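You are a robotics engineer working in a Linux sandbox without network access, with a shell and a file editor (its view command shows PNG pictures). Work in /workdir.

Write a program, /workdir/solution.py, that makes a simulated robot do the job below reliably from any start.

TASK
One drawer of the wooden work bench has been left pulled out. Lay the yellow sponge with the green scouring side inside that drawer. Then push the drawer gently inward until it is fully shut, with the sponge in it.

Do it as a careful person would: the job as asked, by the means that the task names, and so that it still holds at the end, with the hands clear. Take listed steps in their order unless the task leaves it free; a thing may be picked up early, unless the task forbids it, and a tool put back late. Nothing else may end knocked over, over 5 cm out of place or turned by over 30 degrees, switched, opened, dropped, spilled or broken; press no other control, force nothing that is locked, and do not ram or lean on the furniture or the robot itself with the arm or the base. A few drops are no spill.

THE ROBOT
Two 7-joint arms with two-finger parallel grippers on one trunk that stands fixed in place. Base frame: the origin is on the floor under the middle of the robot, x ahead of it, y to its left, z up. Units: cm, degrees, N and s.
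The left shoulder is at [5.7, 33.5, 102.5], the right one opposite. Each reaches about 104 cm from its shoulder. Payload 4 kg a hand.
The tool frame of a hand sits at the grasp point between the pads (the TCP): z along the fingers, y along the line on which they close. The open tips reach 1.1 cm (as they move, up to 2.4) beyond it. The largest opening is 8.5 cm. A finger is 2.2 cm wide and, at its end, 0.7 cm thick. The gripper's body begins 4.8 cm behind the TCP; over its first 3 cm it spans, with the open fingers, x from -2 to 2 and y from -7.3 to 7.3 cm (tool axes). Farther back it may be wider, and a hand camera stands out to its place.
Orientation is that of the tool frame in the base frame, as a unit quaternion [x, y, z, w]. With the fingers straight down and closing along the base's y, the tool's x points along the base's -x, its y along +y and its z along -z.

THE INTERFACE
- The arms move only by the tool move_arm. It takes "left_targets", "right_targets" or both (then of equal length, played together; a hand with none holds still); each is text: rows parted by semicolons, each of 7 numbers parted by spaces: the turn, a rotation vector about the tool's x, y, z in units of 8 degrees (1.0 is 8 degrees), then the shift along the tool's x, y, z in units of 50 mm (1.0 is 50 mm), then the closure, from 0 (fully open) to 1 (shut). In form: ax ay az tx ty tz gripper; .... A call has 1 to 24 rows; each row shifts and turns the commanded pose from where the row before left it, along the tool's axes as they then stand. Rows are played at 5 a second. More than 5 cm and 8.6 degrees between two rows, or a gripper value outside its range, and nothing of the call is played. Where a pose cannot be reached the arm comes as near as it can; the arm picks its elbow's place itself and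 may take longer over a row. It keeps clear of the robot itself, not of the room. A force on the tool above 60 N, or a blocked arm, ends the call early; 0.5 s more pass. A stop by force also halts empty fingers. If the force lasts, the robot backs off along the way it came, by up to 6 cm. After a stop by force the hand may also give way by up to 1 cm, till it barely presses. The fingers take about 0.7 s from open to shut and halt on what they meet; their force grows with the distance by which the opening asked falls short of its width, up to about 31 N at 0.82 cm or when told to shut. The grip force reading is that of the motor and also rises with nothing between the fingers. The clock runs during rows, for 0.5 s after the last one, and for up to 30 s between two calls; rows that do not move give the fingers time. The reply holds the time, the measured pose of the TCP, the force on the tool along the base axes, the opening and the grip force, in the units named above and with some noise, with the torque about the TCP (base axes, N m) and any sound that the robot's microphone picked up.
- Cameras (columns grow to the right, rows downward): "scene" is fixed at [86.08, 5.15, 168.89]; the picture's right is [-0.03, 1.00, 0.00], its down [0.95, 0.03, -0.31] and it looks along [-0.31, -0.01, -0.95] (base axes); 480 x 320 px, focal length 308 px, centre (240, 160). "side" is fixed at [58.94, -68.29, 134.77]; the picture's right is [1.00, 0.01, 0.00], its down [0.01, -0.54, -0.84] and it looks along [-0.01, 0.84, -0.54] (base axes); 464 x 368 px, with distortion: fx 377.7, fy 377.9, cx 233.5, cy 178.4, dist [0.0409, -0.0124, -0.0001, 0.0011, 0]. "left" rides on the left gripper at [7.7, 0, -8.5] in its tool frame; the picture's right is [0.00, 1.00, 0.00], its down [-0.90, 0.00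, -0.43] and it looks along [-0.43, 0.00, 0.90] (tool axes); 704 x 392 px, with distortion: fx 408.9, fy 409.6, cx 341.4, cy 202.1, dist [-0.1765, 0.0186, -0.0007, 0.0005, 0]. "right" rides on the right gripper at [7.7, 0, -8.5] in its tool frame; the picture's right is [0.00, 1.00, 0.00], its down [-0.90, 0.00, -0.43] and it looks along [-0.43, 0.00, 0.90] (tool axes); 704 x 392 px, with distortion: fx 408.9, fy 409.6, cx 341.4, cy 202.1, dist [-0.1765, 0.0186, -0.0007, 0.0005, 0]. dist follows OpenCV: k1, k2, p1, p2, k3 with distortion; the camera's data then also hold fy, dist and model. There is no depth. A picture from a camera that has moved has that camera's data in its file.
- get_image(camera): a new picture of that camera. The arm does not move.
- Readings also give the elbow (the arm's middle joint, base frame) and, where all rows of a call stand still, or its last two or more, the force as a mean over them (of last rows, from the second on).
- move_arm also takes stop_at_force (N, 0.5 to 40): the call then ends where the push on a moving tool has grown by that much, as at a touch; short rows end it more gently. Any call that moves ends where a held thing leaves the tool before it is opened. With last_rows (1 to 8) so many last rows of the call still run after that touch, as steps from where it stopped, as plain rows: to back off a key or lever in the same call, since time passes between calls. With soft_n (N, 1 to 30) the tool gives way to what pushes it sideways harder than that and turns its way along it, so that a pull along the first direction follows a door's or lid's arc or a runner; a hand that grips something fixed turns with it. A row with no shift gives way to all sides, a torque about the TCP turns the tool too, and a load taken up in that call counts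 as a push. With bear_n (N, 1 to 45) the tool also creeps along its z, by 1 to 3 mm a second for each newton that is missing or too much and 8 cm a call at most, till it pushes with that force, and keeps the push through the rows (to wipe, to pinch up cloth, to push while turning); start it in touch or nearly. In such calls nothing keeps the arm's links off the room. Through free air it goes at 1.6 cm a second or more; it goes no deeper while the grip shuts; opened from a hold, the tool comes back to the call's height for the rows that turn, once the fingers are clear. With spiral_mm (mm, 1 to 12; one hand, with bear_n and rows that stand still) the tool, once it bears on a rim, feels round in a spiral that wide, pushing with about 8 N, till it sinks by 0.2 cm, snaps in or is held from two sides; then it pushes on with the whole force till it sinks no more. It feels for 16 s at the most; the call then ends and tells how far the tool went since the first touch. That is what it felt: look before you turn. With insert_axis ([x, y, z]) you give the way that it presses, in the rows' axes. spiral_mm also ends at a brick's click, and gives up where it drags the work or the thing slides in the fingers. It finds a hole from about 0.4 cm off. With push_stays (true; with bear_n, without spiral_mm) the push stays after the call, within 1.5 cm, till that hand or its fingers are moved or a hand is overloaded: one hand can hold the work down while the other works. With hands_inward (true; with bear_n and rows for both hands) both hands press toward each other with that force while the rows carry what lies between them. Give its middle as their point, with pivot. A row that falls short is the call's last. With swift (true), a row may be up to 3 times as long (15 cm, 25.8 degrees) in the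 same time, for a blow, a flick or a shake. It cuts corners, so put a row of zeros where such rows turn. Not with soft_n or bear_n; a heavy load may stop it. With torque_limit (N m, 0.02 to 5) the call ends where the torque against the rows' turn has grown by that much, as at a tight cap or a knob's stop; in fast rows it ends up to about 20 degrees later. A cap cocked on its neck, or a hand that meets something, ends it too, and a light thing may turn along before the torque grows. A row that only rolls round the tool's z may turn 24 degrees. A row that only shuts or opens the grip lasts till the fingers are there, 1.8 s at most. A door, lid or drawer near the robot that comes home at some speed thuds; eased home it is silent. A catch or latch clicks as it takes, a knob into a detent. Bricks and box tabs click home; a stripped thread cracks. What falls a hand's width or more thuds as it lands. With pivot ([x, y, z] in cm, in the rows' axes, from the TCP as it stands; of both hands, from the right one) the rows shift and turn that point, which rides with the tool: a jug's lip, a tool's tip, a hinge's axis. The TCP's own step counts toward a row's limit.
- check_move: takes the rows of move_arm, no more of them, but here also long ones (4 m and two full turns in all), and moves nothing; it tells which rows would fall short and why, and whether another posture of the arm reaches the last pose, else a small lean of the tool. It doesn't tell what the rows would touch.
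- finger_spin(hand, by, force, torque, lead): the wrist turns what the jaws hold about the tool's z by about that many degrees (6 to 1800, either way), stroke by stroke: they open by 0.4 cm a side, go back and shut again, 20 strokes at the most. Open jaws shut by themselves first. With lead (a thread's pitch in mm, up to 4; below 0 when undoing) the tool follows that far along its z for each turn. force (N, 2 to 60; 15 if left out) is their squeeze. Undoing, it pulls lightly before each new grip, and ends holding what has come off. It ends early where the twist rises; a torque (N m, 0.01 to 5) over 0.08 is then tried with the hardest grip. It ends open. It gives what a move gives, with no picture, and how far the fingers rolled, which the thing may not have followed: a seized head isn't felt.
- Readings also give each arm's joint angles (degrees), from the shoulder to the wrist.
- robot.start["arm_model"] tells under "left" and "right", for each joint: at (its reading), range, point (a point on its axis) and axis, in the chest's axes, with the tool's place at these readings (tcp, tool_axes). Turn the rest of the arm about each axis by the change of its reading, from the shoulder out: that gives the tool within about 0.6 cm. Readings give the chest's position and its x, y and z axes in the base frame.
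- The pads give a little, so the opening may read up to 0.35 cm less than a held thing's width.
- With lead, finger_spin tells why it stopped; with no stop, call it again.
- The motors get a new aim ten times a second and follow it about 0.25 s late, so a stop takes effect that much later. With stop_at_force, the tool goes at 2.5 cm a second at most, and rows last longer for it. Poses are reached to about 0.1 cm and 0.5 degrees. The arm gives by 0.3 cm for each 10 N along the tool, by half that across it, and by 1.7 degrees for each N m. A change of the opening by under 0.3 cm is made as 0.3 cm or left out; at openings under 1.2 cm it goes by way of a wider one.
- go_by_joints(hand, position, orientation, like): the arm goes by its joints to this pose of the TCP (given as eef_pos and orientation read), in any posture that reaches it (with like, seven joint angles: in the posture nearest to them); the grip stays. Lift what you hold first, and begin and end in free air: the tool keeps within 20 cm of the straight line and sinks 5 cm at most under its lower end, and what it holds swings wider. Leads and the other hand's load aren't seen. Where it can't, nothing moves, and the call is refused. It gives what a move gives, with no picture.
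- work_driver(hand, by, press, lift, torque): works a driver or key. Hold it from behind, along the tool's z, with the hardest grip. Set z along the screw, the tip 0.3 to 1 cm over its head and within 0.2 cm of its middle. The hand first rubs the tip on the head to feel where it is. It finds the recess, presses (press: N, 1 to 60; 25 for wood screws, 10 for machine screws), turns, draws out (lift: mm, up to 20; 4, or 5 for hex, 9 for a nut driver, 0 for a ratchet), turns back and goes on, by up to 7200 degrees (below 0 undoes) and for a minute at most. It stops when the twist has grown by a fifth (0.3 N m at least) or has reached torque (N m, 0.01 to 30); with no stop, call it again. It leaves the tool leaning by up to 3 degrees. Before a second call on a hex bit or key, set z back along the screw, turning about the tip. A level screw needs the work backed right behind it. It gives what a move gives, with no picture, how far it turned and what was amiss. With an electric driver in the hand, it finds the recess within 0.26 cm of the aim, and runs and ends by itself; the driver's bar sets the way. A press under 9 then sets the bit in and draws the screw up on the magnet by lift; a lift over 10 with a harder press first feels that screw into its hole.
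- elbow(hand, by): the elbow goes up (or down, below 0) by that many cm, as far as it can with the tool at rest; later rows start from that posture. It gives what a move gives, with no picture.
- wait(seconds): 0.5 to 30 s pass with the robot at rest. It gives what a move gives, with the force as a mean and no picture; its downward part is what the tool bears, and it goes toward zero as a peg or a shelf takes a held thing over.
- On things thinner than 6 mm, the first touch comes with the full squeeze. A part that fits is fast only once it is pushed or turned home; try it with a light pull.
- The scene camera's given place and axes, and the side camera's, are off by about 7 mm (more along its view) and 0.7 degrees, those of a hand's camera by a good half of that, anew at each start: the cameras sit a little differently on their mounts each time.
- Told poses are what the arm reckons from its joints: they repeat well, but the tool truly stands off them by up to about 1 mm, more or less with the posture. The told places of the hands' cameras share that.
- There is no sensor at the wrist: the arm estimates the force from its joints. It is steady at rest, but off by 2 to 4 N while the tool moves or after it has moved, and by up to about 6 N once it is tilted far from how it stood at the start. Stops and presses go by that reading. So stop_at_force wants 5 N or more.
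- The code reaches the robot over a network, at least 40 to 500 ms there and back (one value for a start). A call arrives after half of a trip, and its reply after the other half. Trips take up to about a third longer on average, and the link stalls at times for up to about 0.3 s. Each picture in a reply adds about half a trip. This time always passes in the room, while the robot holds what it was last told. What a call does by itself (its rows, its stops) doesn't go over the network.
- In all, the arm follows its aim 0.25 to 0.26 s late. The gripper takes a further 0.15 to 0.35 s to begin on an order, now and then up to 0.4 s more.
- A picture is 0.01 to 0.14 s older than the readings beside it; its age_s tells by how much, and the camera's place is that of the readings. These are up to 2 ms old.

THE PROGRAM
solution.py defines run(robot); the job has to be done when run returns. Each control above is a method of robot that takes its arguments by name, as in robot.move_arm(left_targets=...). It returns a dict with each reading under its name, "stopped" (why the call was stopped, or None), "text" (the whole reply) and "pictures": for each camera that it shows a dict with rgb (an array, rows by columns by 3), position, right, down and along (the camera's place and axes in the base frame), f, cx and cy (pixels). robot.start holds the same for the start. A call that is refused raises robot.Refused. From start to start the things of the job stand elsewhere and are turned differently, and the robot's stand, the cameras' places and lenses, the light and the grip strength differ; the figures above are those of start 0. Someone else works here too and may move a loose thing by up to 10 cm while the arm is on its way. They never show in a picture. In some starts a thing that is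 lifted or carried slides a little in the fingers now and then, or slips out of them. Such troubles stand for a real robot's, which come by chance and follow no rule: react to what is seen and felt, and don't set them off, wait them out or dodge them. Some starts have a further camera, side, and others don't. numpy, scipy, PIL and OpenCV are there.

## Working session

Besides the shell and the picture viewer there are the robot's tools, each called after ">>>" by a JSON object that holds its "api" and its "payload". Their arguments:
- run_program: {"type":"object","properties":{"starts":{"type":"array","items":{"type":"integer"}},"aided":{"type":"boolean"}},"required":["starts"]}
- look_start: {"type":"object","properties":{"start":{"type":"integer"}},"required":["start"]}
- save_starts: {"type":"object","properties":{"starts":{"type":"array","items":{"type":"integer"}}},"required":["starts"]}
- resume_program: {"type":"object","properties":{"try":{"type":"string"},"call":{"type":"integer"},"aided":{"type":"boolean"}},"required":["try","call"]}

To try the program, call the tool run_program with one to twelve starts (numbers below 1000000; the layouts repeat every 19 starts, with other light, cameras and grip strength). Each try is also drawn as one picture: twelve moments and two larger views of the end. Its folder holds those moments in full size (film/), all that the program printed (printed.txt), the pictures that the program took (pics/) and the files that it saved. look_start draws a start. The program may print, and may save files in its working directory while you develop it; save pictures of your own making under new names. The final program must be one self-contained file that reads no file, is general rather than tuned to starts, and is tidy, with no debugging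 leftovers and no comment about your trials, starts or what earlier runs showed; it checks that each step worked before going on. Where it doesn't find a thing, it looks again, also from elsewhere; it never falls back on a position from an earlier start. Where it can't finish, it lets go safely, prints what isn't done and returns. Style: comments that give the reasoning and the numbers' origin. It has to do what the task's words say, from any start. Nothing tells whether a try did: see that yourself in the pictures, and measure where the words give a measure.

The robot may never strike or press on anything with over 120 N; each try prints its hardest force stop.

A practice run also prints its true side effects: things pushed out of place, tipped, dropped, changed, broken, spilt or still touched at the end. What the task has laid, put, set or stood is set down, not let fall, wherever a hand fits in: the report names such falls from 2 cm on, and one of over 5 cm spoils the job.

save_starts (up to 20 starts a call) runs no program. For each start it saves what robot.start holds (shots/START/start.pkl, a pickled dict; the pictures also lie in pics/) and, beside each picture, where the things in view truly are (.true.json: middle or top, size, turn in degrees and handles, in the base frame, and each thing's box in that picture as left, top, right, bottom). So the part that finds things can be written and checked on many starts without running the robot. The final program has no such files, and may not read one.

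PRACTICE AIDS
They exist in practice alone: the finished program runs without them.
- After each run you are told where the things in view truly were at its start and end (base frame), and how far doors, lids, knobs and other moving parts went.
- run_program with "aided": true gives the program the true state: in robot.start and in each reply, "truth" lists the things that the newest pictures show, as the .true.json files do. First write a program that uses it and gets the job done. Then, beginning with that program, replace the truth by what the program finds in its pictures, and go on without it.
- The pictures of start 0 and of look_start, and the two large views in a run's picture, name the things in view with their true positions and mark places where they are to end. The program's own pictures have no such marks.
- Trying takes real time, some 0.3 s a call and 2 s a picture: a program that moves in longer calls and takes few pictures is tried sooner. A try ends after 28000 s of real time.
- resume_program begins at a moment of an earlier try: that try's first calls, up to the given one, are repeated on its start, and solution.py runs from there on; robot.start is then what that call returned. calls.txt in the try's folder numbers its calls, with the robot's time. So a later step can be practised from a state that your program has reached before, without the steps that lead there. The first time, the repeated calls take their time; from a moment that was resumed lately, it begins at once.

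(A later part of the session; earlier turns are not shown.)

```bash
cd /workdir && cat src/3_arm.py && cat src/4_plan.py
```

```text
# ------------------------------------------------------------------------ poses and arms

FULL_OPENING = 8.5
FINGER_HALF = 1.1           # half of a finger's width
CAMERA_PLACE = np.array([7.7, 0.0, -8.5])           # the hand camera, in tool axes
CAMERA_ALONG = np.array([-0.43, 0.0, 0.90])
SAFE_Z = TOP_Z + TALLEST + 4.0                      # a TCP this high passes over everything


def make_pose(position, axes):
    """Poses are 4 x 4 matrices; arrays of them are paths or sets of options."""
    position = np.asarray(position, float)
    poses = np.zeros(np.broadcast_shapes(position.shape[:-1], axes.shape[:-2]) + (4, 4))
    poses[..., :3, :3], poses[..., :3, 3], poses[..., 3, 3] = axes, position, 1.0
    return poses


def hand_axes(heading, pitch=0.0, roll=0.0):
    """Fingers down, the camera trailing the heading; pitch swings the tips along the heading."""
    angles = np.stack(np.broadcast_arrays(heading, roll, 180.0 - np.asarray(pitch)), -1)
    return Rotation.from_euler("ZXY", angles, degrees=True).as_matrix()


def shifted(poses, shift):
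    return make_pose(poses[..., :3, 3] + shift, poses[..., :3, :3])


def backed_off(poses, distance):
    return shifted(poses, -distance * poses[..., :3, 2])


def carried_along(poses, start, shifts, turns):
    """The poses turned about the upright through the point start, then shifted."""
    turn = Rotation.from_rotvec(np.multiply.outer(turns, UP), degrees=True).as_matrix()
    return make_pose(start + shifts - turn @ start, turn) @ poses


def riding_points(poses, points):
    """Points given in tool axes, in the base frame for each pose."""
    return points @ np.swapaxes(poses[..., :3, :3], -1, -2) + poses[..., None, :3, 3]


def options(*choices):
    """Every combination of the choices, as one array for each of them."""
    return np.array(list(itertools.product(*choices)), float).T


def line(start, end, long_way=False):
    """A straight path. Lean and spin change separately, so the wrist goes straight as well."""
    leans, spins = [], []
    for pose in (start, end):
        normal = np.cross(-UP, pose[:3, 2])
        sine = np.linalg.norm(normal)
        leans.append(normal / max(sine, 1e-9) * np.arctan2(sine, -pose[2, 2]))
        spins.append(azimuth(Rotation.from_rotvec(-leans[-1]).apply(-pose[:3, 0])))
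    spin = (spins[1] - spins[0] + 180) % 360 - 180
    if long_way:
        spin -= np.copysign(360, spin)
    count = max(np.linalg.norm(end[:3, 3] - start[:3, 3]), abs(spin) / 4,
                np.degrees(np.linalg.norm(leans[1] - leans[0])) / 3)
    share = np.linspace(0, 1, int(count) + 2)
    axes = Rotation.from_rotvec(np.linspace(*leans, len(share))).as_matrix()
    return make_pose(np.linspace(start[:3, 3], end[:3, 3], len(share)),
                     axes @ hand_axes(spins[0] + share * spin))


def tip_reach(opening):
    """How far the tips reach past the TCP; they swing on 5.7 cm links, from 1.0 to 2.4 cm."""
    return np.sqrt(5.7 ** 2 - (opening / 2 - 0.5) ** 2) - 3.28


def edge_points(low, high):
    """Points at most 1.5 cm apart on the edges of a box."""
    spans = [np.linspace(a, b, int(abs(b - a) / 1.5) + 2) for a, b in zip(low, high)]
    points = options(*spans).T
    return points[((points == low) | (points == high)).sum(1) >= 2]


def hand_shape(opening):
    """Points on the fingertips and on the rest of the hand, as the side camera shows them."""
    inner, tip = opening / 2, tip_reach(opening)
    tips = edge_points((-FINGER_HALF, inner, tip - 2.0), (FINGER_HALF, inner + 1.0, tip))
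    parts = [edge_points((-1.5, inner, tip - 4.3), (1.5, inner + 1.5, tip - 3.5)),
             edge_points((-2.0, 0.0, -7.0), (2.0, inner + 3.2, tip - 4.3)),     # finger links
             edge_points((-2.0, 0.0, -10.4), (2.0, 7.4, -5.0)),                 # knuckles
             edge_points((-5.6, 0.0, -13.0), (-3.0, 2.0, -8.0)),                # connector
             edge_points((6.4, 0.0, -12.0), (9.0, 1.5, -7.9)),                  # camera
             edge_points((9.0, 0.0, -12.0), (10.2, 1.5, -10.0)),
             edge_points((3.5, 0.0, -18.0), (8.4, 4.6, -13.5))]                 # wrist module
    angle, back = options(np.radians(np.arange(0, 181, 30)), np.arange(8.5, 34.0, 3.0))
    radius = np.where(back < 22, 3.9, 4.7)
    parts.append(np.stack([radius * np.cos(angle), radius * np.sin(angle), -back], -1))
    return [np.concatenate([half, half * [1, -1, 1]]) for half in (tips, np.concatenate(parts))]


def hand_is_clear(poses, heights, margin, opening=FULL_OPENING, with_tips=True):
    """Whether the hand keeps margin from things sideways, and 1 cm upward but for its tips."""
    tips, body = hand_shape(opening)
    clear = heights.gap(riding_points(poses, body), margin).min(-1) > 1.0
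    if with_tips:
        clear &= heights.gap(riding_points(poses, tips), margin).min(-1) > 0.2
    return clear


class Arm:
    """One arm: its latest readings, a model of its reach, and its moves."""

    def __init__(self, robot, side):
        self.robot, self.side = robot, side
        self.outward = 1.0 if side == "left" else -1.0
        model = robot.start["arm_model"][side]
        shoulder, elbow, wrist = (np.array(model["point"][k]) for k in (1, 3, 5))
        self.shoulder = (np.array(robot.start["chest position"])
                         + shoulder @ np.array(robot.start["chest axes"]))
        self.upper, self.fore = np.linalg.norm(elbow - shoulder), np.linalg.norm(wrist - elbow)
        self.hand = np.linalg.norm(model["tcp"] - wrist)
        self.reach = self.upper + self.fore - 2.0       # leaves room for corrections
        self.opening = FULL_OPENING
        self.read(robot.start)

    def read(self, reply):
        self.pose = make_pose(reply[self.side + "_eef_pos"],
                              Rotation.from_quat(reply[self.side + "_orientation"]).as_matrix())
        self.force = np.array(reply[self.side + "_ft_force"])
        self.stopped = reply["stopped"]

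    @property
    def position(self):
        return self.pose[:3, 3]

    def wrist_offset(self, poses):
        return poses[..., :3, 3] - self.hand * poses[..., :3, 2] - self.shoulder

    def posture(self, poses):
        """The wrist's distance from the shoulder and the angles of joints 6 and 7.

        Left to itself the arm holds its elbow 30 degrees outward of straight up.
        Joint 7 has its gap, from 175 to -175, where the camera faces the forearm.
        """
        offset = self.wrist_offset(poses)
        distance = np.linalg.norm(offset, axis=-1)
        along = unit(offset)
        sideways = unit(np.cross(UP, along))
        out = (np.cos(np.radians(30)) * np.cross(along, sideways)
               + np.sin(np.radians(30)) * self.outward * sideways)
        ahead = (self.upper ** 2 - self.fore ** 2 + distance ** 2) / (2 * distance)
        aside = np.sqrt(np.maximum(self.upper ** 2 - ahead ** 2, 0.0))
        forearm = unit(offset - ahead[..., None] * along - aside[..., None] * out)
        x, y, z = np.moveaxis(np.einsum("...ij,...i->...j", poses[..., :3, :3], forearm), -1, 0)
        return (distance, np.degrees(np.arccos(np.clip(z, -1, 1))),
                np.degrees(np.arctan2(-self.outward * y, x)))

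    def strain(self, poses):
        """0 for an easy pose, more toward the joints' ends, infinite when too close to them."""
        distance, bend, spin = self.posture(poses)
        cost = (ramp(distance, self.reach - 4, self.reach) + ramp(np.abs(spin), 135, 165)
                + ramp(bend, 35, 15))
        possible = ((distance > 28) & (distance < self.reach + 0.1) & (np.abs(spin) < 165)
                    & (bend > 15) & (bend < 110))
        return np.where(possible, cost, np.inf)

    def eased(self, poses):
        """The poses, leaned away from the shoulder just as far as the reach asks."""
        for _ in range(4):
            offset = self.wrist_offset(poses)
            excess = np.maximum(np.linalg.norm(offset, axis=-1) - self.reach, 0.0)
            lean = unit(np.cross(poses[..., :3, 2], offset)) * (excess / self.hand)[..., None]
            poses = make_pose(poses[..., :3, 3],
                              Rotation.from_rotvec(lean).as_matrix() @ poses[..., :3, :3])
        return poses

    def raised(self, pose):
        """The pose at a safe height, drawn toward the shoulder as far as the reach asks."""
        pose = shifted(pose, max(SAFE_Z - pose[2, 3], 0.0) * UP)
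        offset = self.wrist_offset(pose)
        level = offset * [1, 1, 0]
        excess = np.linalg.norm(level) - np.sqrt((self.reach - 2) ** 2 - offset[2] ** 2)
        return shifted(pose, -max(excess, 0.0) * unit(level))

    def rows(self, path, step, most=None):
        """Rows for move_arm from the present pose along a path, step cm or 6 degrees each."""
        path = np.concatenate([[self.pose], path])
        turns = Rotation.from_matrix(path[:, :3, :3])
        lengths = np.maximum(np.linalg.norm(np.diff(path[:, :3, 3], axis=0), axis=1) / step,
                             np.degrees((turns[:-1].inv() * turns[1:]).magnitude()) / 6.0)
        times = np.concatenate([[0.0], np.cumsum(lengths + 1e-6)])
        count = int(np.ceil(times[-1]))
        at = np.linspace(0.0, times[-1], min(count, most or count) + 1)
        places = np.stack([np.interp(at, times, path[:, k, 3]) for k in range(3)], -1)
        turns = Slerp(times, turns)(at)
        return np.column_stack([(turns[:-1].inv() * turns[1:]).as_rotvec(degrees=True) / 8.0,
                                turns[:-1].inv().apply(np.diff(places, axis=0)) / 5.0])

    def targets(self, rows):
        closure = 1.0 - self.opening / FULL_OPENING
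        text = "; ".join(" ".join(f"{value:.5f}" for value in (*row, closure)) for row in rows)
        return {self.side + "_targets": text}

    def can_follow(self, path):
        """Asks the robot, which also knows its own trunk and its other arm."""
        reply = self.robot.check_move(**self.targets(self.rows(path, 3.0, most=24)))
        return "fall short" not in reply["text"]

    def play(self, rows, **guard):
        for first in range(0, len(rows), 24):
            self.read(self.robot.move_arm(**self.targets(rows[first:first + 24]), **guard))
            if self.stopped:
                break

    def follow(self, path, speed=14.0, **guard):
        """Moves along a path at speed cm/s (5 rows a second). Tells whether it got to the end."""
        self.play(self.rows(path, speed / 5), **guard)
        miss = np.linalg.inv(self.pose) @ path[-1]
        return (not self.stopped and np.linalg.norm(miss[:3, 3]) < 0.8
                and np.degrees(Rotation.from_matrix(miss[:3, :3]).magnitude()) < 3.0)

    def go(self, goal, speed=14.0, **guard):
        return self.follow(line(self.pose, goal), speed, **guard)

    def set_opening(self, opening):
        if opening != self.opening:
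            self.opening = opening
            self.play(np.zeros((3, 6)))

    def route(self, goal, heights, onward=None):
        """A free path to the goal, directly or by way of a safe height, or None.

        onward is what is to follow from there, and must be possible as well.
        """
        high_start, high_goal = self.raised(self.pose), self.raised(goal)
        for stops in ([], [high_goal], [high_start], [high_start, high_goal]):
            stops = [self.pose, *stops, goal]
            # Of the two ways round, the one that keeps joint 7 out of its gap.
            legs = [min((line(start, end, long_way) for long_way in (False, True)),
                        key=lambda leg: (np.abs(np.diff(self.posture(leg)[2])) > 180).any())
                    for start, end in zip(stops, stops[1:])]
            path = np.concatenate(legs)
            clear = hand_is_clear(path, heights, 2.0)
            # The hand may start and end closer to things than it should pass them.
            ends = [np.linalg.norm(path[:, :3, 3] - stop[:3, 3], axis=1) < 4.0
                    for stop in (self.pose, goal)]
            clear |= (ends[0] | ends[1]) & hand_is_clear(path, heights, 0.5, with_tips=False)
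            if clear[1:].all() and self.can_follow(
                    path if onward is None else np.concatenate([path, onward])):
                return path
        return None


# ----------------------------------------------------------------------------- planning

SQUEEZED = 4.6              # opening that holds the 6 cm of foam firmly without crushing it
HOVER = 7.0                 # from here the camera shows the whole sponge between the fingers
LIFT = 3.0                  # carried this low, a sponge that slips just settles on the top
PLAN_MARGIN, LEAST_MARGIN = 2.0, 1.0        # the hand camera places things to within 1 cm


def ranked(costs, most):
    """Indices of the cheapest possible options."""
    return [k for k in np.argsort(costs)[:most] if np.isfinite(costs[k])]


def viewpoints(arm, target, heading, spread):
    """High poses, best first, whose camera aims at the target from within spread of a heading."""
    turn, pitch = options(np.linspace(-spread, spread, 9), range(0, 41, 8))
    axes = hand_axes(heading + turn, pitch)
    place, along = axes @ CAMERA_PLACE, axes @ CAMERA_ALONG
    distance = (target[2] - SAFE_Z - place[:, 2]) / along[:, 2]
    poses = make_pose(target - distance[:, None] * along - place, axes)
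    return poses[ranked(arm.strain(poses) + pitch / 20 + np.abs(turn) / spread, 6)]


def grasp_options(arm, sponge, heights):
    """Poses that take the sponge across its width, and their costs.

    Pitch keeps both pads level, so it is the cheap way to gain reach or room. Roll
    lifts one pad: at 10 degrees it still covers half of the sponge's thickness.
    """
    flip, pitch, roll, offset = options((0, 180), (0, 10, -10, 20, -20, 28, -28, 35, -35),
                                        (0, 5, -5, 10, -10), (0, 1.5, -1.5))
    axes = hand_axes(sponge.yaw + flip, pitch, roll)
    # The part of the pads that meets the foam has its middle 0.9 cm past the TCP.
    places = sponge.centre + offset[:, None] * direction(sponge.yaw) - 0.9 * axes[..., 2]
    lowest = np.minimum(*((axes @ hand_shape(opening)[0].T)[:, 2].min(-1)
                          for opening in (FULL_OPENING, SQUEEZED)))
    places[:, 2] = sponge.support + 0.45 - lowest
    poses = make_pose(places, axes)
    costs = (np.maximum(arm.strain(poses), arm.strain(backed_off(poses, HOVER)))
             + (pitch / 25) ** 2 + (roll / 7) ** 2 + np.abs(offset) / 2
             + np.abs(arm.posture(poses)[2] - arm.posture(arm.pose)[2]) / 200)
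    if heights is not None:
        left = np.flatnonzero(np.isfinite(costs))
        way_in = np.stack([backed_off(poses[left], d) for d in (0.0, HOVER / 2, HOVER)])
        costs[left[~hand_is_clear(way_in, heights, PLAN_MARGIN).all(0)]] = np.inf
        costs[left] += 0.7 * ~hand_is_clear(poses[left], heights, 2 * PLAN_MARGIN)
    return poses, costs


def carry_paths(arm, sponge, grasp, heights):
    """Yields (path, set-down pose), best first, from the lifted grasp to above the drawer's floor.

    The path keeps over the top until the drawer is under it, so a sponge that slips
    out cannot fall to the floor.
    """
    bench = heights.bench
    # The sponge lines up with the pads, so it lies level once the grasp's roll is taken out.
    heading, _, pitch = Rotation.from_matrix(grasp[:3, :3]).as_euler("ZXY", degrees=True)
    level = make_pose(grasp[:3, 3], hand_axes(heading, 180.0 - pitch))
    half = sponge.extent / 2
    corners = sponge.centre + edge_points(-half, half) @ turn_z(sponge.yaw).T
    load = (corners - level[:3, 3]) @ level[:3, :3]
    u0, v0, z0 = bench.to_local(sponge.centre)
    middle = (bench.front + FRONT_WALL) / 2
    u, v, turn = options(middle + np.array([0, 1.5, -1.5]), range(-12, 13, 3), range(-180, 181, 15))
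    places = bench.to_base(np.stack([u, v, np.full(len(u), DRAWER_FLOOR_Z + half[2])], -1))
    downs = carried_along(level, sponge.centre, places - sponge.centre, turn)
    rise = sponge.support + LIFT - DRAWER_FLOOR_Z
    costs = (np.maximum(arm.strain(downs), arm.strain(shifted(downs, rise * UP)))
             + np.abs(turn) / 90 + (v / 12) ** 2 + np.abs(u - middle) / 5)
    for margin, price in ((PLAN_MARGIN, np.inf), (3.0, 0.7)):
        fits = (hand_is_clear(downs, heights, margin)
                & (heights.gap(riding_points(downs, load), margin).min(-1) > -0.5))
        costs[~fits] += price
    for k, early in itertools.product(ranked(costs, 25), (True, False)):
        stops = [(u0, v0)]
        if sponge.support == TOP_Z:
            # Out of the things' way, along the edge, and over it well within the drawer's width.
            stops += [(min(u0, 7.0), np.clip(v[k], v0 - 0.4 * max(u0 - 7, 0), v0 + 0.4 * max(u0 - 7, 0))),
                      (min(u0, 4.0), np.clip(v0, min(v[k], -11), max(v[k], 11)))]
            stops[2] = (stops[2][0], np.clip(stops[1][1], min(v[k], -11), max(v[k], 11)))
        stops = bench.to_base([(*stop, z0 + LIFT) for stop in (*stops, (u[k], v[k]))])
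        # The hand turns either from the first bend on, or only on the last stretch.
        run = np.concatenate([[0], np.cumsum(np.linalg.norm(np.diff(stops, axis=0), axis=1) + 0.1)])
        at = np.linspace(0, run[-1], int(run[-1] + abs(turn[k]) / 4) + 2)
        shifts = np.stack([np.interp(at, run, stops[:, axis]) for axis in range(3)], -1)
        begin = run[min(1, len(run) - 2)] if early else run[-2]
        path = arm.eased(carried_along(level, sponge.centre, shifts - sponge.centre,
                                       turn[k] * ramp(at, begin, run[-1])))
        if (np.isfinite(arm.strain(path)).all()
                and hand_is_clear(path, heights, LEAST_MARGIN, SQUEEZED).all()
                and heights.gap(riding_points(path, load), 0.5).min() > 0.5):
            yield path, downs[k]


def slide_goals(arm, sponge, heights):
    """(shift, turn) of the slides worth making, best first."""
    if not sponge.flat:
        # Pulled over toward its yellow face it lands green side up; else the other way.
        return [(6.0 * sign * sponge.axes[:, 2], 0.0) for sign in (-1, 1)]
    bench = heights.bench
    homeward = azimuth(arm.shoulder - sponge.centre)
    goals = []
    for bearing, distance, turn in itertools.product(
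            (homeward, homeward - 25, homeward + 25, bench.yaw + 180), (5, 8, 12, 16), (0, -25, 25)):
        shift = distance * direction(bearing)
        goal = sponge.moved(shift, turn)
        if bench.to_local(goal.centre)[0] > 7.0:        # its corners reach 5.4 cm
            grasp_cost = min(grasp_options(arm, goal, heights)[1].min(), 10.0 - distance / 4)
            goals.append((grasp_cost + distance / 12 + abs(turn) / 50, shift, turn))
    return [goal[1:] for goal in sorted(goals, key=lambda goal: goal[0])]


def slide_paths(arm, sponge, shift, turn, heights):
    """Yields (path, opening), best first, of the fingertips drawing the sponge along.

    Foam grips wood so well that it rolls over when it is drawn by its middle. The tips
    therefore dent its top just inside the edge that trails, spread so that they steer it.
    """
    share = np.linspace(0, 1, int(np.linalg.norm(shift)) + 2)
    half = sponge.extent / 2
    foot = make_pose(sponge.centre, turn_z(sponge.yaw))
    swept = riding_points(carried_along(foot, sponge.centre, np.outer(share, shift), share * turn),
                          edge_points(-half + [0.5, 0.5, 0], half - [0.5, 0.5, 0]))
    if heights.gap(swept, 0.0).min() < -2.0:
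        return
    found = []
    for quarter, flip, lean in itertools.product(range(4), (0, 180), (15, 25, 33, 40, 50)):
        outward = sponge.yaw + 90 * quarter
        if direction(outward) @ unit(shift) > -0.6:
            continue
        opening = half[1 - quarter % 2]                 # half of that edge's length
        axes = hand_axes(outward + flip, -lean if flip else lean)
        touch = (sponge.centre + (half[quarter % 2] - 0.8) * direction(outward)
                 + (half[2] - 0.5) * UP)
        corner = [-FINGER_HALF if flip else FINGER_HALF, 0.0, tip_reach(opening)]
        path = carried_along(make_pose(touch - axes @ corner, axes), sponge.centre,
                             np.outer(share, shift), share * turn)
        whole = np.concatenate([[backed_off(path[0], HOVER)], path, [shifted(path[-1], 4 * UP)]])
        cost = arm.strain(whole).max() + abs(lean - 30) / 20 + flip / 360
        if np.isfinite(cost) and hand_is_clear(whole, heights, 1.5, opening, with_tips=False).all():
            found.append((cost, path, opening))
    for _, path, opening in sorted(found, key=lambda entry: entry[0]):
        yield path, opening


class Push:
    """The poses in which the side of the shut fingertips bears on the middle of the handle.

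    At the end the hand leans back by 30 degrees, which keeps it 2 cm off the top's edge;
    at the start it may have to stand straighter, for the robot's trunk.
    """

    def __init__(self, bench, turn, flip, first_lean):
        self.bench, self.turn, self.flip, self.first_lean = bench, turn, flip, first_lean

    def pose(self, front):
        """The pose for the drawer's face at that u."""
        lean = np.interp(front, [self.bench.front, -6.0], [self.first_lean, 30.0])
        axes = hand_axes(self.bench.yaw + self.turn + self.flip, -lean if self.flip else lean)
        # The bar lies 1.2 cm up from the tips; a turned hand meets it sooner, with an edge.
        bar = [(FINGER_HALF + HANDLE_RADIUS) * (1 if self.flip else -1), 0.0, tip_reach(0.0) - 1.2]
        u = front - HANDLE_OUT - 1.0 * abs(np.sin(np.radians(self.turn)))
        return make_pose(self.bench.to_base([u, 0.0, HANDLE_Z]) - axes @ bar, axes)

    def path(self, first, last):
        return np.array([self.pose(front) for front in np.linspace(first, last, 14)])

    def front_at(self, pose):
        """Where the drawer's face is when the hand, near the end, bears on the handle so."""
        shut = self.pose(SHUT_FRONT)
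        bar = (self.bench.to_base([SHUT_FRONT - HANDLE_OUT, 0.0, HANDLE_Z]) - shut[:3, 3]) @ shut[:3, :3]
        return self.bench.to_local(riding_points(pose, bar[None])[0])[0] + HANDLE_OUT


def push_options(arm, bench):
    """The pushes that this arm might make, best first."""
    found = []
    for turn, flip, first_lean in itertools.product((0, 15, -15, 30, -30), (0, 180), (30, 18, 6)):
        push = Push(bench, turn, flip, first_lean)
        path = push.path(bench.front - 3.0, SHUT_FRONT + 2.0)
        cost = (arm.strain(np.concatenate([[shifted(path[0], 12 * UP)], path])).max()
                + abs(turn) / 20 + flip / 150 + (30 - first_lean) / 30)
        if np.isfinite(cost):
            found.append((cost, push))
    return [push for _, push in sorted(found, key=lambda entry: entry[0])]
```

```bash
cd /workdir && cat src/5_job.py && cat dev/hooks.py
```

```text
# ------------------------------------------------------------------------------ the job

SURE = 0.8                  # the sponge in full view overlaps its model by 0.85 or more, a can by 0.75 at most
GUARD = 9.0                 # N; well above the 4 N by which the force reading wanders in a move


class Job:
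    def __init__(self, robot):
        self.robot = robot
        self.arms = [Arm(robot, "left"), Arm(robot, "right")]
        self.arm = None                 # the one at work; the other is parked
        self.fixed_cameras = [name for name in robot.start["pictures"]
                              if name not in ("left", "right")]
        self.views = [View(name, picture) for name, picture in robot.start["pictures"].items()]
        self.wood_colours = {}
        self.bench = self.heights = None
        self.way_back = None            # while the sponge is held: the poses since the grasp
        self.laid = False

    # --- looking

    def classify(self, view):
        """A camera's cast is measured in distant pictures and kept for its close-ups."""
        if view.camera not in self.wood_colours or view.origin[2] > SAFE_Z:
            colour = view.wood_colour(self.bench)
            if colour is not None:
                self.wood_colours[view.camera] = colour
        view.classify(self.wood_colours.get(view.camera, View.WOOD))

    def picture(self, camera):
        view = View(camera, self.robot.get_image(camera=camera)["pictures"][camera])
        if self.bench is not None:
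            self.classify(view)
        return view

    def park(self, arm):
        """Draws the hand in before its own shoulder, within the room that the arm took anyway."""
        place = [arm.shoulder[0] + 24.0, arm.shoulder[1] + 9.0 * arm.outward, SAFE_Z + 3.0]
        if np.linalg.norm(arm.position - place) > 3.0:
            for heading in (0, -30, 30):
                path = arm.route(make_pose(place, hand_axes(heading * arm.outward)), self.heights)
                if path is not None and arm.follow(path):
                    return

    def use(self, arm):
        if arm is not self.arm:
            self.park(self.other(arm))
            self.arm = arm

    def other(self, arm):
        return self.arms[arm is self.arms[0]]

    def look_at(self, target, turn=0.0, spread=50.0):
        """A hand camera's picture of the target, from the robot's side; None if out of reach."""
        for arm in (self.arm, self.other(self.arm)):
            for pose in viewpoints(arm, target, self.bench.yaw + turn, spread):
                self.use(arm)
                path = arm.route(pose, self.heights)
                if path is not None:
                    arm.follow(path)
                    return self.picture(arm.side)
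        return None

    def look_at_drawer(self, turn=0.0):
        return self.look_at(self.bench.to_base([self.bench.front + 11.0, 0.0, DRAWER_RIM_Z]),
                            turn, spread=24.0)

    def set_bench(self, bench):
        self.bench = bench
        for view in self.views:
            self.classify(view)
        self.heights = Heights(bench, self.views)

    def find_drawer(self):
        """Roughly from the pictures at hand, then exactly from above it."""
        for turn in (0.0, 25.0, -25.0):
            # The side camera looks too flatly for a plan view.
            guesses = guess_benches([view for view in self.views if view.camera != "side"])
            self.set_bench(max((fit_bench(guess, self.views) for guess in guesses[:4]),
                               key=lambda result: result[1])[0])
            self.use(self.arm or self.first_arm())
            view = self.look_at_drawer(turn)
            if view is not None:
                self.views.append(view)
                bench, _ = fit_bench(self.bench, self.views)
                bench, share = fit_bench(bench, [view], rough=False)
                if share > 0.3:
                    self.set_bench(bench)
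                    print(f"The drawer stands {SHUT_FRONT - bench.front:.1f} cm out.")
                    return
            for arm in self.arms:
                self.park(arm)
            self.views += [self.picture(camera) for camera in self.fixed_cameras]
        raise Unfinished("the open drawer was not found")

    def first_arm(self):
        """The arm that has the easier grasp, or else the shorter way."""
        rough = self.rough_sponges(self.views)
        if not rough:
            return min(self.arms, key=lambda arm: np.linalg.norm(self.bench.origin - arm.shoulder))
        return min(self.arms, key=lambda arm: min(grasp_options(arm, rough[0], None)[1].min(), 5.0)
                   + np.linalg.norm(rough[0].centre - arm.shoulder) / 10)

    def rough_sponges(self, views):
        """The likeliest places of the sponge in these pictures."""
        found = sorted((entry for view in views for entry in find_sponges(view, self.bench)),
                       key=lambda entry: -entry[0])
        places = []
        for overlap, sponge in found:
            if overlap > 0.45 and all(np.linalg.norm(sponge.centre - place.centre) > 12.0
                                      for place in places):
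                places.append(sponge)
        return places[:2]

    def sponge_in(self, view):
        found = find_sponges(view, self.bench)
        return found[0][1] if found and found[0][0] > SURE else None

    def places_to_search(self, expected):
        """Yields (target, turn): first where the sponge should be, at last all along the bench."""
        if expected is not None:
            yield expected, 0.0
        fixed = [self.picture(camera) for camera in self.fixed_cameras]
        for turn in (0.0, 40.0, -40.0):
            for sponge in self.rough_sponges(fixed):
                yield sponge.centre, turn
        yield self.bench.to_base([self.bench.front / 2, 0.0, DRAWER_FLOOR_Z]), 0.0
        for turn, v in itertools.product((0.0, 35.0), (0.0, -35.0, -70.0, 30.0, 65.0)):
            yield self.bench.to_base([18.0, v, TOP_Z]), turn

    def find_sponge(self, expected):
        """Returns the sponge as a hand camera shows it, and maps what stands around it."""
        self.arm.set_opening(FULL_OPENING)
        for target, turn in self.places_to_search(expected):
            view = self.look_at(target, turn)
            glimpses = self.rough_sponges([view]) if view else []
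            if glimpses and np.linalg.norm(glimpses[0].centre - target) > 8.0:
                view = self.look_at(glimpses[0].centre, turn) or view
            sponge = self.sponge_in(view) if glimpses else None
            if sponge is not None:
                self.views.append(view)
                self.heights = Heights(self.bench, self.views, sponge, view)
                return sponge
        raise Unfinished("the sponge was not found on the bench or in the drawer")

    def look_again(self, sponge, poses):
        """The sponge as seen from just above it, and the poses moved along with it."""
        seen = self.sponge_in(self.picture(self.arm.side))
        if seen is None or (seen.rest, seen.support) != (sponge.rest, sponge.support):
            return None, None
        turn = (seen.yaw - sponge.yaw + 90) % 180 - 90
        return seen, carried_along(poses, sponge.centre, seen.centre - sponge.centre, turn)

    # --- the sponge

    def hover_for_grasp(self, arm, sponge):
        """Brings the hand above the best grasp from which the drawer can be reached; returns it."""
        poses, costs = grasp_options(arm, sponge, self.heights)
        for grasp in poses[ranked(costs, 12)]:
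            if next(carry_paths(arm, sponge, grasp, self.heights), None) is not None:
                self.use(arm)
                path = arm.route(backed_off(grasp, HOVER), self.heights, onward=[grasp])
                if path is not None and arm.follow(path):
                    return grasp
        return None

    def holds_sponge(self):
        """Whether the camera shows the sponge's colours between the pads."""
        view = self.picture(self.arm.side)
        between = options((-0.5, 0.5), (-1.2, 0.0, 1.2), (0.3, 1.3)).T
        colours, _ = view.sample(view.green + view.yellow, riding_points(self.arm.pose, between))
        return colours.mean() > 0.6

    def let_go(self):
        self.arm.set_opening(FULL_OPENING)
        self.way_back = None
        self.arm.go(shifted(self.arm.pose, max(TOP_Z + 8.0 - self.arm.position[2], 4.0) * UP), 8.0)

    def fetch(self, sponge, grasp):
        """From above the grasp: takes the sponge and lays it down. Returns where it should now be."""
        arm = self.arm
        seen, grasp = self.look_again(sponge, grasp)
        if seen is None or np.linalg.norm(seen.centre - sponge.centre) > 2.5:
            print("The sponge is no longer where it was.")
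            return seen and seen.centre
        way_in = line(backed_off(grasp, HOVER), grasp)
        plans = itertools.islice(carry_paths(arm, seen, grasp, self.heights), 6)
        carry, down = next((plan for plan in plans if arm.can_follow(
            np.concatenate([way_in, plan[0], [plan[1]]]))), (None, None))
        if carry is None or not hand_is_clear(way_in, self.heights, LEAST_MARGIN).all():
            return seen.centre
        arrived = arm.follow(way_in, 2.5, stop_at_force=GUARD)
        view = self.picture(arm.side)
        if not arrived or sponge_matcher(view, seen.centre)(seen.centre, seen.axes) < 0.5:
            print("The fingers are not around the sponge.")
            arm.go(way_in[0], 6.0)
            return seen.centre
        arm.set_opening(SQUEEZED)
        self.way_back = [grasp]
        above_floor = shifted(down, LIFT * UP)
        for path, speed in ((line(grasp, carry[0]), 5.0), (carry, 9.0),
                            (line(carry[-1], above_floor), 7.0)):
            arrived = arm.follow(path, speed)
            done = np.argmin(np.linalg.norm(path[:, :3, 3] - arm.position, axis=1))
            self.way_back += list(path[:done + 1])
            if not self.holds_sponge():
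                print("The sponge is not in the fingers.")
                self.let_go()
                return arm.position * [1, 1, 0] + TOP_Z * UP
            if not arrived:
                self.put_back()
                return seen.centre
        # 1 mm deeper than it was taken up, so that it rests before the fingers open.
        arm.go(shifted(down, -0.1 * UP), 2.0, stop_at_force=6.0)
        self.laid = self.holds_sponge()
        self.let_go()
        return down[:3, 3]

    def put_back(self):
        """Returns a held sponge along the way it came."""
        self.arm.follow(np.array(self.way_back[:0:-1] or self.way_back), 6.0)
        self.arm.go(self.way_back[0], 2.0, stop_at_force=6.0)
        self.let_go()

    def slide(self, arm, sponge):
        """Draws the sponge to where it can be grasped, or over onto its face. Returns the goal."""
        for shift, turn in slide_goals(arm, sponge, self.heights):
            for path, opening in itertools.islice(
                    slide_paths(arm, sponge, shift, turn, self.heights), 2):
                self.use(arm)
                approach = arm.route(backed_off(path[0], HOVER), self.heights, onward=path)
                if approach is None or not arm.follow(approach):
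                    continue
                seen, path = self.look_again(sponge, path)
                if seen is None or np.linalg.norm(seen.centre - sponge.centre) > 2.0:
                    print("The sponge is no longer where it was.")
                    return (seen or sponge).centre
                print(f"Sliding the sponge by {np.linalg.norm(shift):.0f} cm.")
                arm.set_opening(opening)
                above = shifted(path[0], 2.0 * UP)
                if arm.follow(np.array([above, path[0]]), 2.5, stop_at_force=GUARD):
                    arm.follow(path, 2.5, stop_at_force=GUARD)
                arm.go(shifted(arm.pose, 4.0 * UP), 6.0)
                return sponge.centre + shift
        return None

    def lay_sponge(self):
        expected = None
        for _ in range(12):
            sponge = self.find_sponge(expected)
            inside = sponge.support == DRAWER_FLOOR_Z
            if inside and sponge.flat and self.laid:
                break
            self.laid = False
            arms = (self.arm, self.other(self.arm))
            grasps = (self.hover_for_grasp(arm, sponge) for arm in arms if sponge.flat)
            grasp = next((pose for pose in grasps if pose is not None), None)
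            if grasp is not None:
                expected = self.fetch(sponge, grasp)
            elif inside and sponge.flat:
                break       # it slipped in and lies flat where no hand fits
            else:
                slides = (self.slide(arm, sponge) for arm in arms)
                expected = next((place for place in slides if place is not None), None)
                if expected is None:
                    raise Unfinished("no hand can get at the sponge")
        else:
            raise Unfinished("the sponge could not be laid in the drawer")
        self.laid = True
        print("The sponge lies in the drawer.")

    # --- the drawer

    def reach_handle(self):
        """Brings the shut fingers to 3 cm before the handle and returns the push to make."""
        first = self.bench.front - 3.0
        for arm in (self.arm, self.other(self.arm)):
            for push in push_options(arm, self.bench)[:12]:
                self.use(arm)
                above = shifted(push.pose(first), 12.0 * UP)
                way_down = line(above, push.pose(first))
                path = arm.route(above, self.heights, onward=np.concatenate(
                    [way_down, push.path(first, SHUT_FRONT + 1.0)]))
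                if path is not None and arm.follow(path):
                    arm.set_opening(0.0)
                    if arm.follow(way_down, 2.5, stop_at_force=GUARD):
                        return push
                    arm.go(above, 6.0)
        raise Unfinished("no hand can get at the drawer's handle")

    def shut_drawer(self):
        push = self.reach_handle()
        arm = self.arm
        arm.follow(push.path(self.bench.front - 3.0, SHUT_FRONT - 2.5), 2.5)
        for _ in range(8):
            before = push.front_at(arm.pose)
            arm.go(shifted(arm.pose, 2.0 * self.bench.inward), 0.8, stop_at_force=10.0)
            front = push.front_at(arm.pose)
            print("push", round(front, 2), arm.force, arm.stopped)
            if front - before < 0.15:
                break
        arm.go(shifted(arm.pose, -8.0 * self.bench.inward), 4.0)
        arm.go(shifted(arm.pose, 12.0 * UP))
        arm.set_opening(FULL_OPENING)
        self.look_at(self.bench.to_base([-3.0, 0.0, HANDLE_Z]))


def run(robot):
    job = Job(robot)
    job.find_drawer()
    job.lay_sponge()
    job.shut_drawer()


# ======== development hooks
import pickle, time
_run=run
def run(robot):
    T={'t':0,'n':0,'truth':{}}
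    def note(r):
        T['t']=r.get('t',T['t'])
        for t in r.get('truth') or []: T['truth'][t['name']]=t
    note(robot.start)
    def log(*a): print(f"  [{T['t']:.0f}s #{T['n']}]",*a)
    class R:
        start=robot.start; Refused=robot.Refused
        def __getattr__(s,k):
            f=getattr(robot,k)
            def g(**kw):
                r=f(**kw); T['n']+=1; note(r)
                if k=='check_move' and 'short' in r['text']: log('check:',r['text'][:170])
                if k=='move_arm':
                    sd='left' if 'left_targets' in kw else 'right'
                    extra=[l for l in r['text'].split('\n') if not l.startswith(('t:','left_','right_','chest','left joints','right joints','stopped'))]
                    log(sd[0],r[sd+'_eef_pos'],'q',[round(x) for x in r[sd+'_joint angles']],'F',r[sd+'_ft_force'],'w',r[sd+'_grip_width'],r[sd+'_grasp_force'],(r['stopped'] or '')[:90],*extra)
                return r
            return g
    G=globals()
    def wrap(name,show):
        f=G[name]
        def g(*a,**k):
            t0=time.process_time(); r=f(*a,**k); show(r,time.process_time()-t0,*a); return r
        G[name]=g
    wrap('fit_bench',lambda r,dt,b,v: log('bench',len(v),r[0].numbers.round(1),round(r[1],2)))
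    wrap('find_sponges',lambda r,dt,v,b: log('sponges',v.camera,[(round(float(o),2),s.centre.round(1).tolist(),round(s.yaw%180),s.rest) for o,s in r[:2]],f'{dt:.1f}s',T['truth'].get('sponge',{}).get('centre','')))
    hi=Heights.__init__; maps=[]
    def hinit(s,*a):
        hi(s,*a); maps.append(s.z.astype('f2'))
        if len(a)>2:
            im=np.uint8(np.clip((s.z-60)*6,0,255))[30:,60:380]; cv2.imwrite(f'map_{T["n"]:03d}.png',cv2.applyColorMap(im,cv2.COLORMAP_JET))
    Heights.__init__=hinit
    hs=Job.holds_sponge
    def h2(s):
        r=hs(s); log('holds',r,T['truth'].get('sponge',{}).get('centre','')); return r
    Job.holds_sponge=h2
    fe=Job.fetch
    def f2(s,sp,g):
        log('grasp',s.arm.side,g[:3,3].round(1),Rotation.from_matrix(g[:3,:3]).as_euler('ZXY',degrees=True).round(0),np.round(s.arm.posture(g))); return fe(s,sp,g)
    Job.fetch=f2
    _run(R())
```

```bash
cd /workdir && ls runs/007_start13 runs/007_start13/pics | head -80; cat runs/007_start13/printed.txt
```

```text
runs/007_start13:
calls.txt
film
film.png
map_010.png
map_030.png
pics
printed.txt
solution.py

runs/007_start13/pics:
000_left.json
000_left.png
000_right.json
000_right.png
000_scene.json
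000_scene.png
000_side.json
000_side.png
006_left.json
006_left.png
007_scene.json
007_scene.png
008_side.json
008_side.png
011_left.json
011_left.png
015_left.json
015_left.png
019_left.json
019_left.png
022_left.json
022_left.png
025_left.json
025_left.png
027_left.json
027_left.png
030_left.json
030_left.png
036_left.json
036_left.png
064_left.json
064_left.png
  [0s #0] bench 4 [ 45.9  16.    0.1 -23.1] 0.62
  [0s #0] bench 4 [ 45.9  16.    0.1 -23.1] 0.62
  [0s #0] bench 4 [ 45.9  16.    0.1 -23.1] 0.62
  [0s #0] bench 4 [ 45.8  16.    0.1 -23.1] 0.62
  [0s #0] sponges scene [(0.9, [79.3, 3.8, 79.6], 0, 'green up'), (0.9, [79.3, 3.8, 79.6], 0, 'green up')] 0.4s [80.5, 4.0, 79.6]
  [0s #0] sponges right [(0.64, [82.5, 2.8, 82.5], 150, 'on its end'), (0.63, [80.2, 3.4, 79.6], 179, 'green up')] 0.2s [80.5, 4.0, 79.6]
  [0s #0] sponges left [(0.46, [79.7, 3.1, 79.6], 170, 'green up')] 0.1s [80.5, 4.0, 79.6]
  [0s #0] sponges side [(0.91, [80.9, 4.5, 79.6], 179, 'green up'), (0.91, [81.0, 4.6, 79.6], 180, 'green up')] 1.3s [80.5, 4.0, 79.6]
  [9s #2] r [30.1, -42.6, 106.01] q [-102, 31, -114, 108, 28, 86, 161] F [-0.3, -0.5, -0.8] w 8.52 0.0 
  [12s #4] l [45.79, 16.01, 103.01] q [-19, 34, -71, 86, 32, 83, 127] F [1.2, -0.6, -0.9] w 8.52 0.1 
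  [12s #5] bench 5 [ 45.7  16.1  -0.  -23.1] 0.57
  [12s #5] bench 1 [ 45.6  16.3  -0.2 -23.1] 0.51
The drawer stands 25.1 cm out.
  [12s #7] sponges scene [(0.91, [79.3, 3.8, 79.6], 0, 'green up'), (0.91, [79.3, 3.8, 79.6], 0, 'green up')] 0.5s [80.5, 4.0, 79.6]
  [12s #7] sponges side [(0.91, [80.9, 4.5, 79.6], 179, 'green up'), (0.91, [80.9, 4.6, 79.6], 179, 'green up')] 0.3s [80.5, 4.0, 79.6]
  [16s #9] l [64.63, 4.64, 102.99] q [8, 49, -58, 54, 52, 83, 129] F [-1.1, 0.4, -0.5] w 8.52 0.0 
  [16s #10] sponges left [(0.93, [80.0, 3.6, 79.6], 180, 'green up'), (0.93, [80.0, 3.6, 79.6], 179, 'green up')] 1.2s [80.5, 4.0, 79.6]
  [16s #10] sponges left [(0.93, [80.0, 3.6, 79.6], 180, 'green up'), (0.93, [80.0, 3.6, 79.6], 179, 'green up')] 1.2s [80.5, 4.0, 79.6]
  [23s #12] l [76.35, 3.72, 87.14] q [10, 62, -47, 59, 68, 58, 120] F [-0.1, -1.5, 1.2] w 8.52 0.0 
  [23s #12] grasp left [79.6  3.6 80.8] [ -0.   0. 152.] [ 67.  50. 127.]
  [23s #13] sponges left [(0.95, [80.0, 3.7, 79.6], 180, 'green up'), (0.95, [80.1, 3.7, 79.6], 179, 'green up')] 1.2s [80.5, 4.0, 79.6]
  [29s #15] l [79.65, 3.67, 80.96] q [12, 70, -45, 51, 69, 55, 123] F [-0.8, -2.1, 2.2] w 8.52 0.1 
  [31s #17] l [79.66, 3.63, 81.22] q [12, 70, -45, 51, 69, 55, 122] F [-2.0, -2.4, 3.8] w 4.76 6.3 
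  [33s #18] l [79.55, 3.68, 83.56] q [11, 69, -47, 49, 68, 58, 124] F [-0.8, -1.2, -1.2] w 4.84 5.0 
  [33s #19] holds True [80.6, 3.7, 81.7]
  [38s #20] l [58.67, 15.93, 83.82] q [17, 58, -31, 65, 48, 86, 37] F [1.1, -2.0, -1.7] w 4.84 5.4 
  [38s #21] holds True [58.7, 17.0, 82.0]
  [41s #22] l [58.69, 15.8, 71.51] q [18, 69, -28, 66, 52, 76, 31] F [0.0, -0.4, -1.0] w 4.84 4.6 
  [41s #23] holds True [58.6, 16.9, 69.6]
  [44s #24] l [58.68, 15.76, 68.87] q [19, 72, -27, 66, 52, 74, 30] F [-0.2, -2.7, 1.0] w 4.8 5.2 stopped in row 8 (left hand): the force on the tool changed by as much as was asked; the c
  [44s #25] holds True [58.6, 16.9, 67.3]
  [46s #26] l [58.59, 15.84, 68.77] q [19, 72, -27, 66, 52, 74, 30] F [-0.4, -3.5, -1.7] w 8.48 0.2 
  [49s #27] l [58.53, 15.86, 85.97] q [17, 57, -31, 64, 47, 88, 38] F [-0.3, -1.5, -1.9] w 8.48 0.1 
  [53s #29] l [45.82, 15.86, 103.09] q [-20, 36, -75, 86, 35, 84, 124] F [1.6, -1.4, -1.0] w 8.48 0.1 
  [53s #30] sponges left [(0.92, [58.1, 16.4, 67.3], 90, 'green up'), (0.92, [58.1, 16.4, 67.3], 90, 'green up')] 1.4s [58.5, 16.8, 67.3]
  [53s #30] sponges left [(0.92, [58.1, 16.4, 67.3], 90, 'green up'), (0.92, [58.1, 16.4, 67.3], 90, 'green up')] 1.4s [58.5, 16.8, 67.3]
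The sponge lies in the drawer.
  [59s #32] l [37.35, 16.32, 81.54] q [8, 31, -39, 136, 83, 30, 63] F [0.5, -1.5, 1.6] w 8.48 0.0 
  [61s #33] l [37.4, 16.33, 81.58] q [7, 31, -39, 136, 82, 30, 63] F [0.7, -1.6, 1.6] w 0.0 19.8 
  [67s #34] l [37.44, 16.3, 70.1] q [11, 56, -36, 138, 120, 44, 28] F [-0.3, -1.1, 0.4] w 0.0 20.7 
  [68s #35] l [37.44, 16.3, 69.62] q [11, 57, -36, 138, 122, 45, 27] F [-0.9, -0.6, 0.7] w 0.0 20.2 
  [74s #36] l [48.33, 16.33, 69.12] q [7, 57, -30, 125, 122, 39, 39] F [-13.6, -1.5, 0.8] w 0.0 15.3 
  [79s #37] l [60.08, 16.3, 68.68] q [6, 59, -24, 110, 121, 32, 49] F [-15.1, -0.4, -0.4] w 0.0 15.3 
  [80s #38] l [62.01, 16.29, 68.65] q [7, 60, -22, 106, 118, 29, 53] F [-14.8, -0.1, -1.0] w 0.0 15.2 
  [84s #39] l [63.9, 16.27, 68.65] q [8, 60, -20, 102, 114, 26, 57] F [-14.3, -0.7, -0.5] w 0.0 14.9 
push 0.44 [-14.3  -0.7  -0.5] None
  [87s #40] l [65.95, 16.27, 68.67] q [8, 60, -18, 99, 109, 23, 62] F [-15.8, -2.4, 0.4] w 0.0 15.1 
push 2.49 [-15.8  -2.4   0.4] None
  [90s #41] l [66.49, 16.24, 68.3] q [9, 61, -17, 97, 106, 22, 65] F [-3.0, -1.9, -0.5] w 0.0 20.2 stopped in row 9 (left hand): the force on the tool changed by as much as was asked; the c
push 3.03 [-3.  -1.9 -0.5] stopped in row 9 (left hand): the force on the tool changed by as much as was asked; the commanded pose now lies on the row's line, as far along as the tool got
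  [92s #42] l [66.66, 16.07, 67.97] q [9, 61, -17, 96, 104, 21, 67] F [-2.5, -2.2, -0.5] w 0.0 15.1 stopped in row 7 (left hand): the force on the tool changed by as much as was asked; the c
push 3.2 [-2.5 -2.2 -0.5] stopped in row 7 (left hand): the force on the tool changed by as much as was asked; the commanded pose now lies on the row's line, as far along as the tool got
  [94s #43] l [66.85, 16.06, 67.63] q [10, 62, -16, 95, 102, 21, 69] F [-1.7, -2.3, -0.6] w 0.0 15.7 stopped in row 7 (left hand): the force on the tool changed by as much as was asked; the c
push 3.39 [-1.7 -2.3 -0.6] stopped in row 7 (left hand): the force on the tool changed by as much as was asked; the commanded pose now lies on the row's line, as far along as the tool got
  [96s #44] l [66.93, 15.99, 67.46] q [10, 62, -16, 95, 102, 21, 69] F [-2.5, -2.0, -1.0] w 0.0 15.2 stopped in row 6 (left hand): the force on the tool changed by as much as was asked; the c
push 3.47 [-2.5 -2.  -1. ] stopped in row 6 (left hand): the force on the tool changed by as much as was asked; the commanded pose now lies on the row's line, as far along as the tool got
  [99s #45] l [59.03, 16.03, 67.67] q [7, 60, -24, 110, 121, 32, 48] F [0.6, -1.2, -0.1] w 0.0 19.9 
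  [101s #46] l [58.93, 15.98, 79.68] q [10, 42, -20, 111, 88, 23, 77] F [0.3, -1.2, 0.1] w 0.0 20.4 
  [103s #47] l [58.93, 15.98, 79.65] q [10, 42, -20, 111, 88, 23, 77] F [0.3, -1.3, 0.2] w 8.52 0.0 
  [106s #49] l [53.2, 16.33, 102.94] q [-11, 38, -58, 73, 32, 86, 136] F [1.3, -2.1, -1.8] w 8.52 0.1 
```

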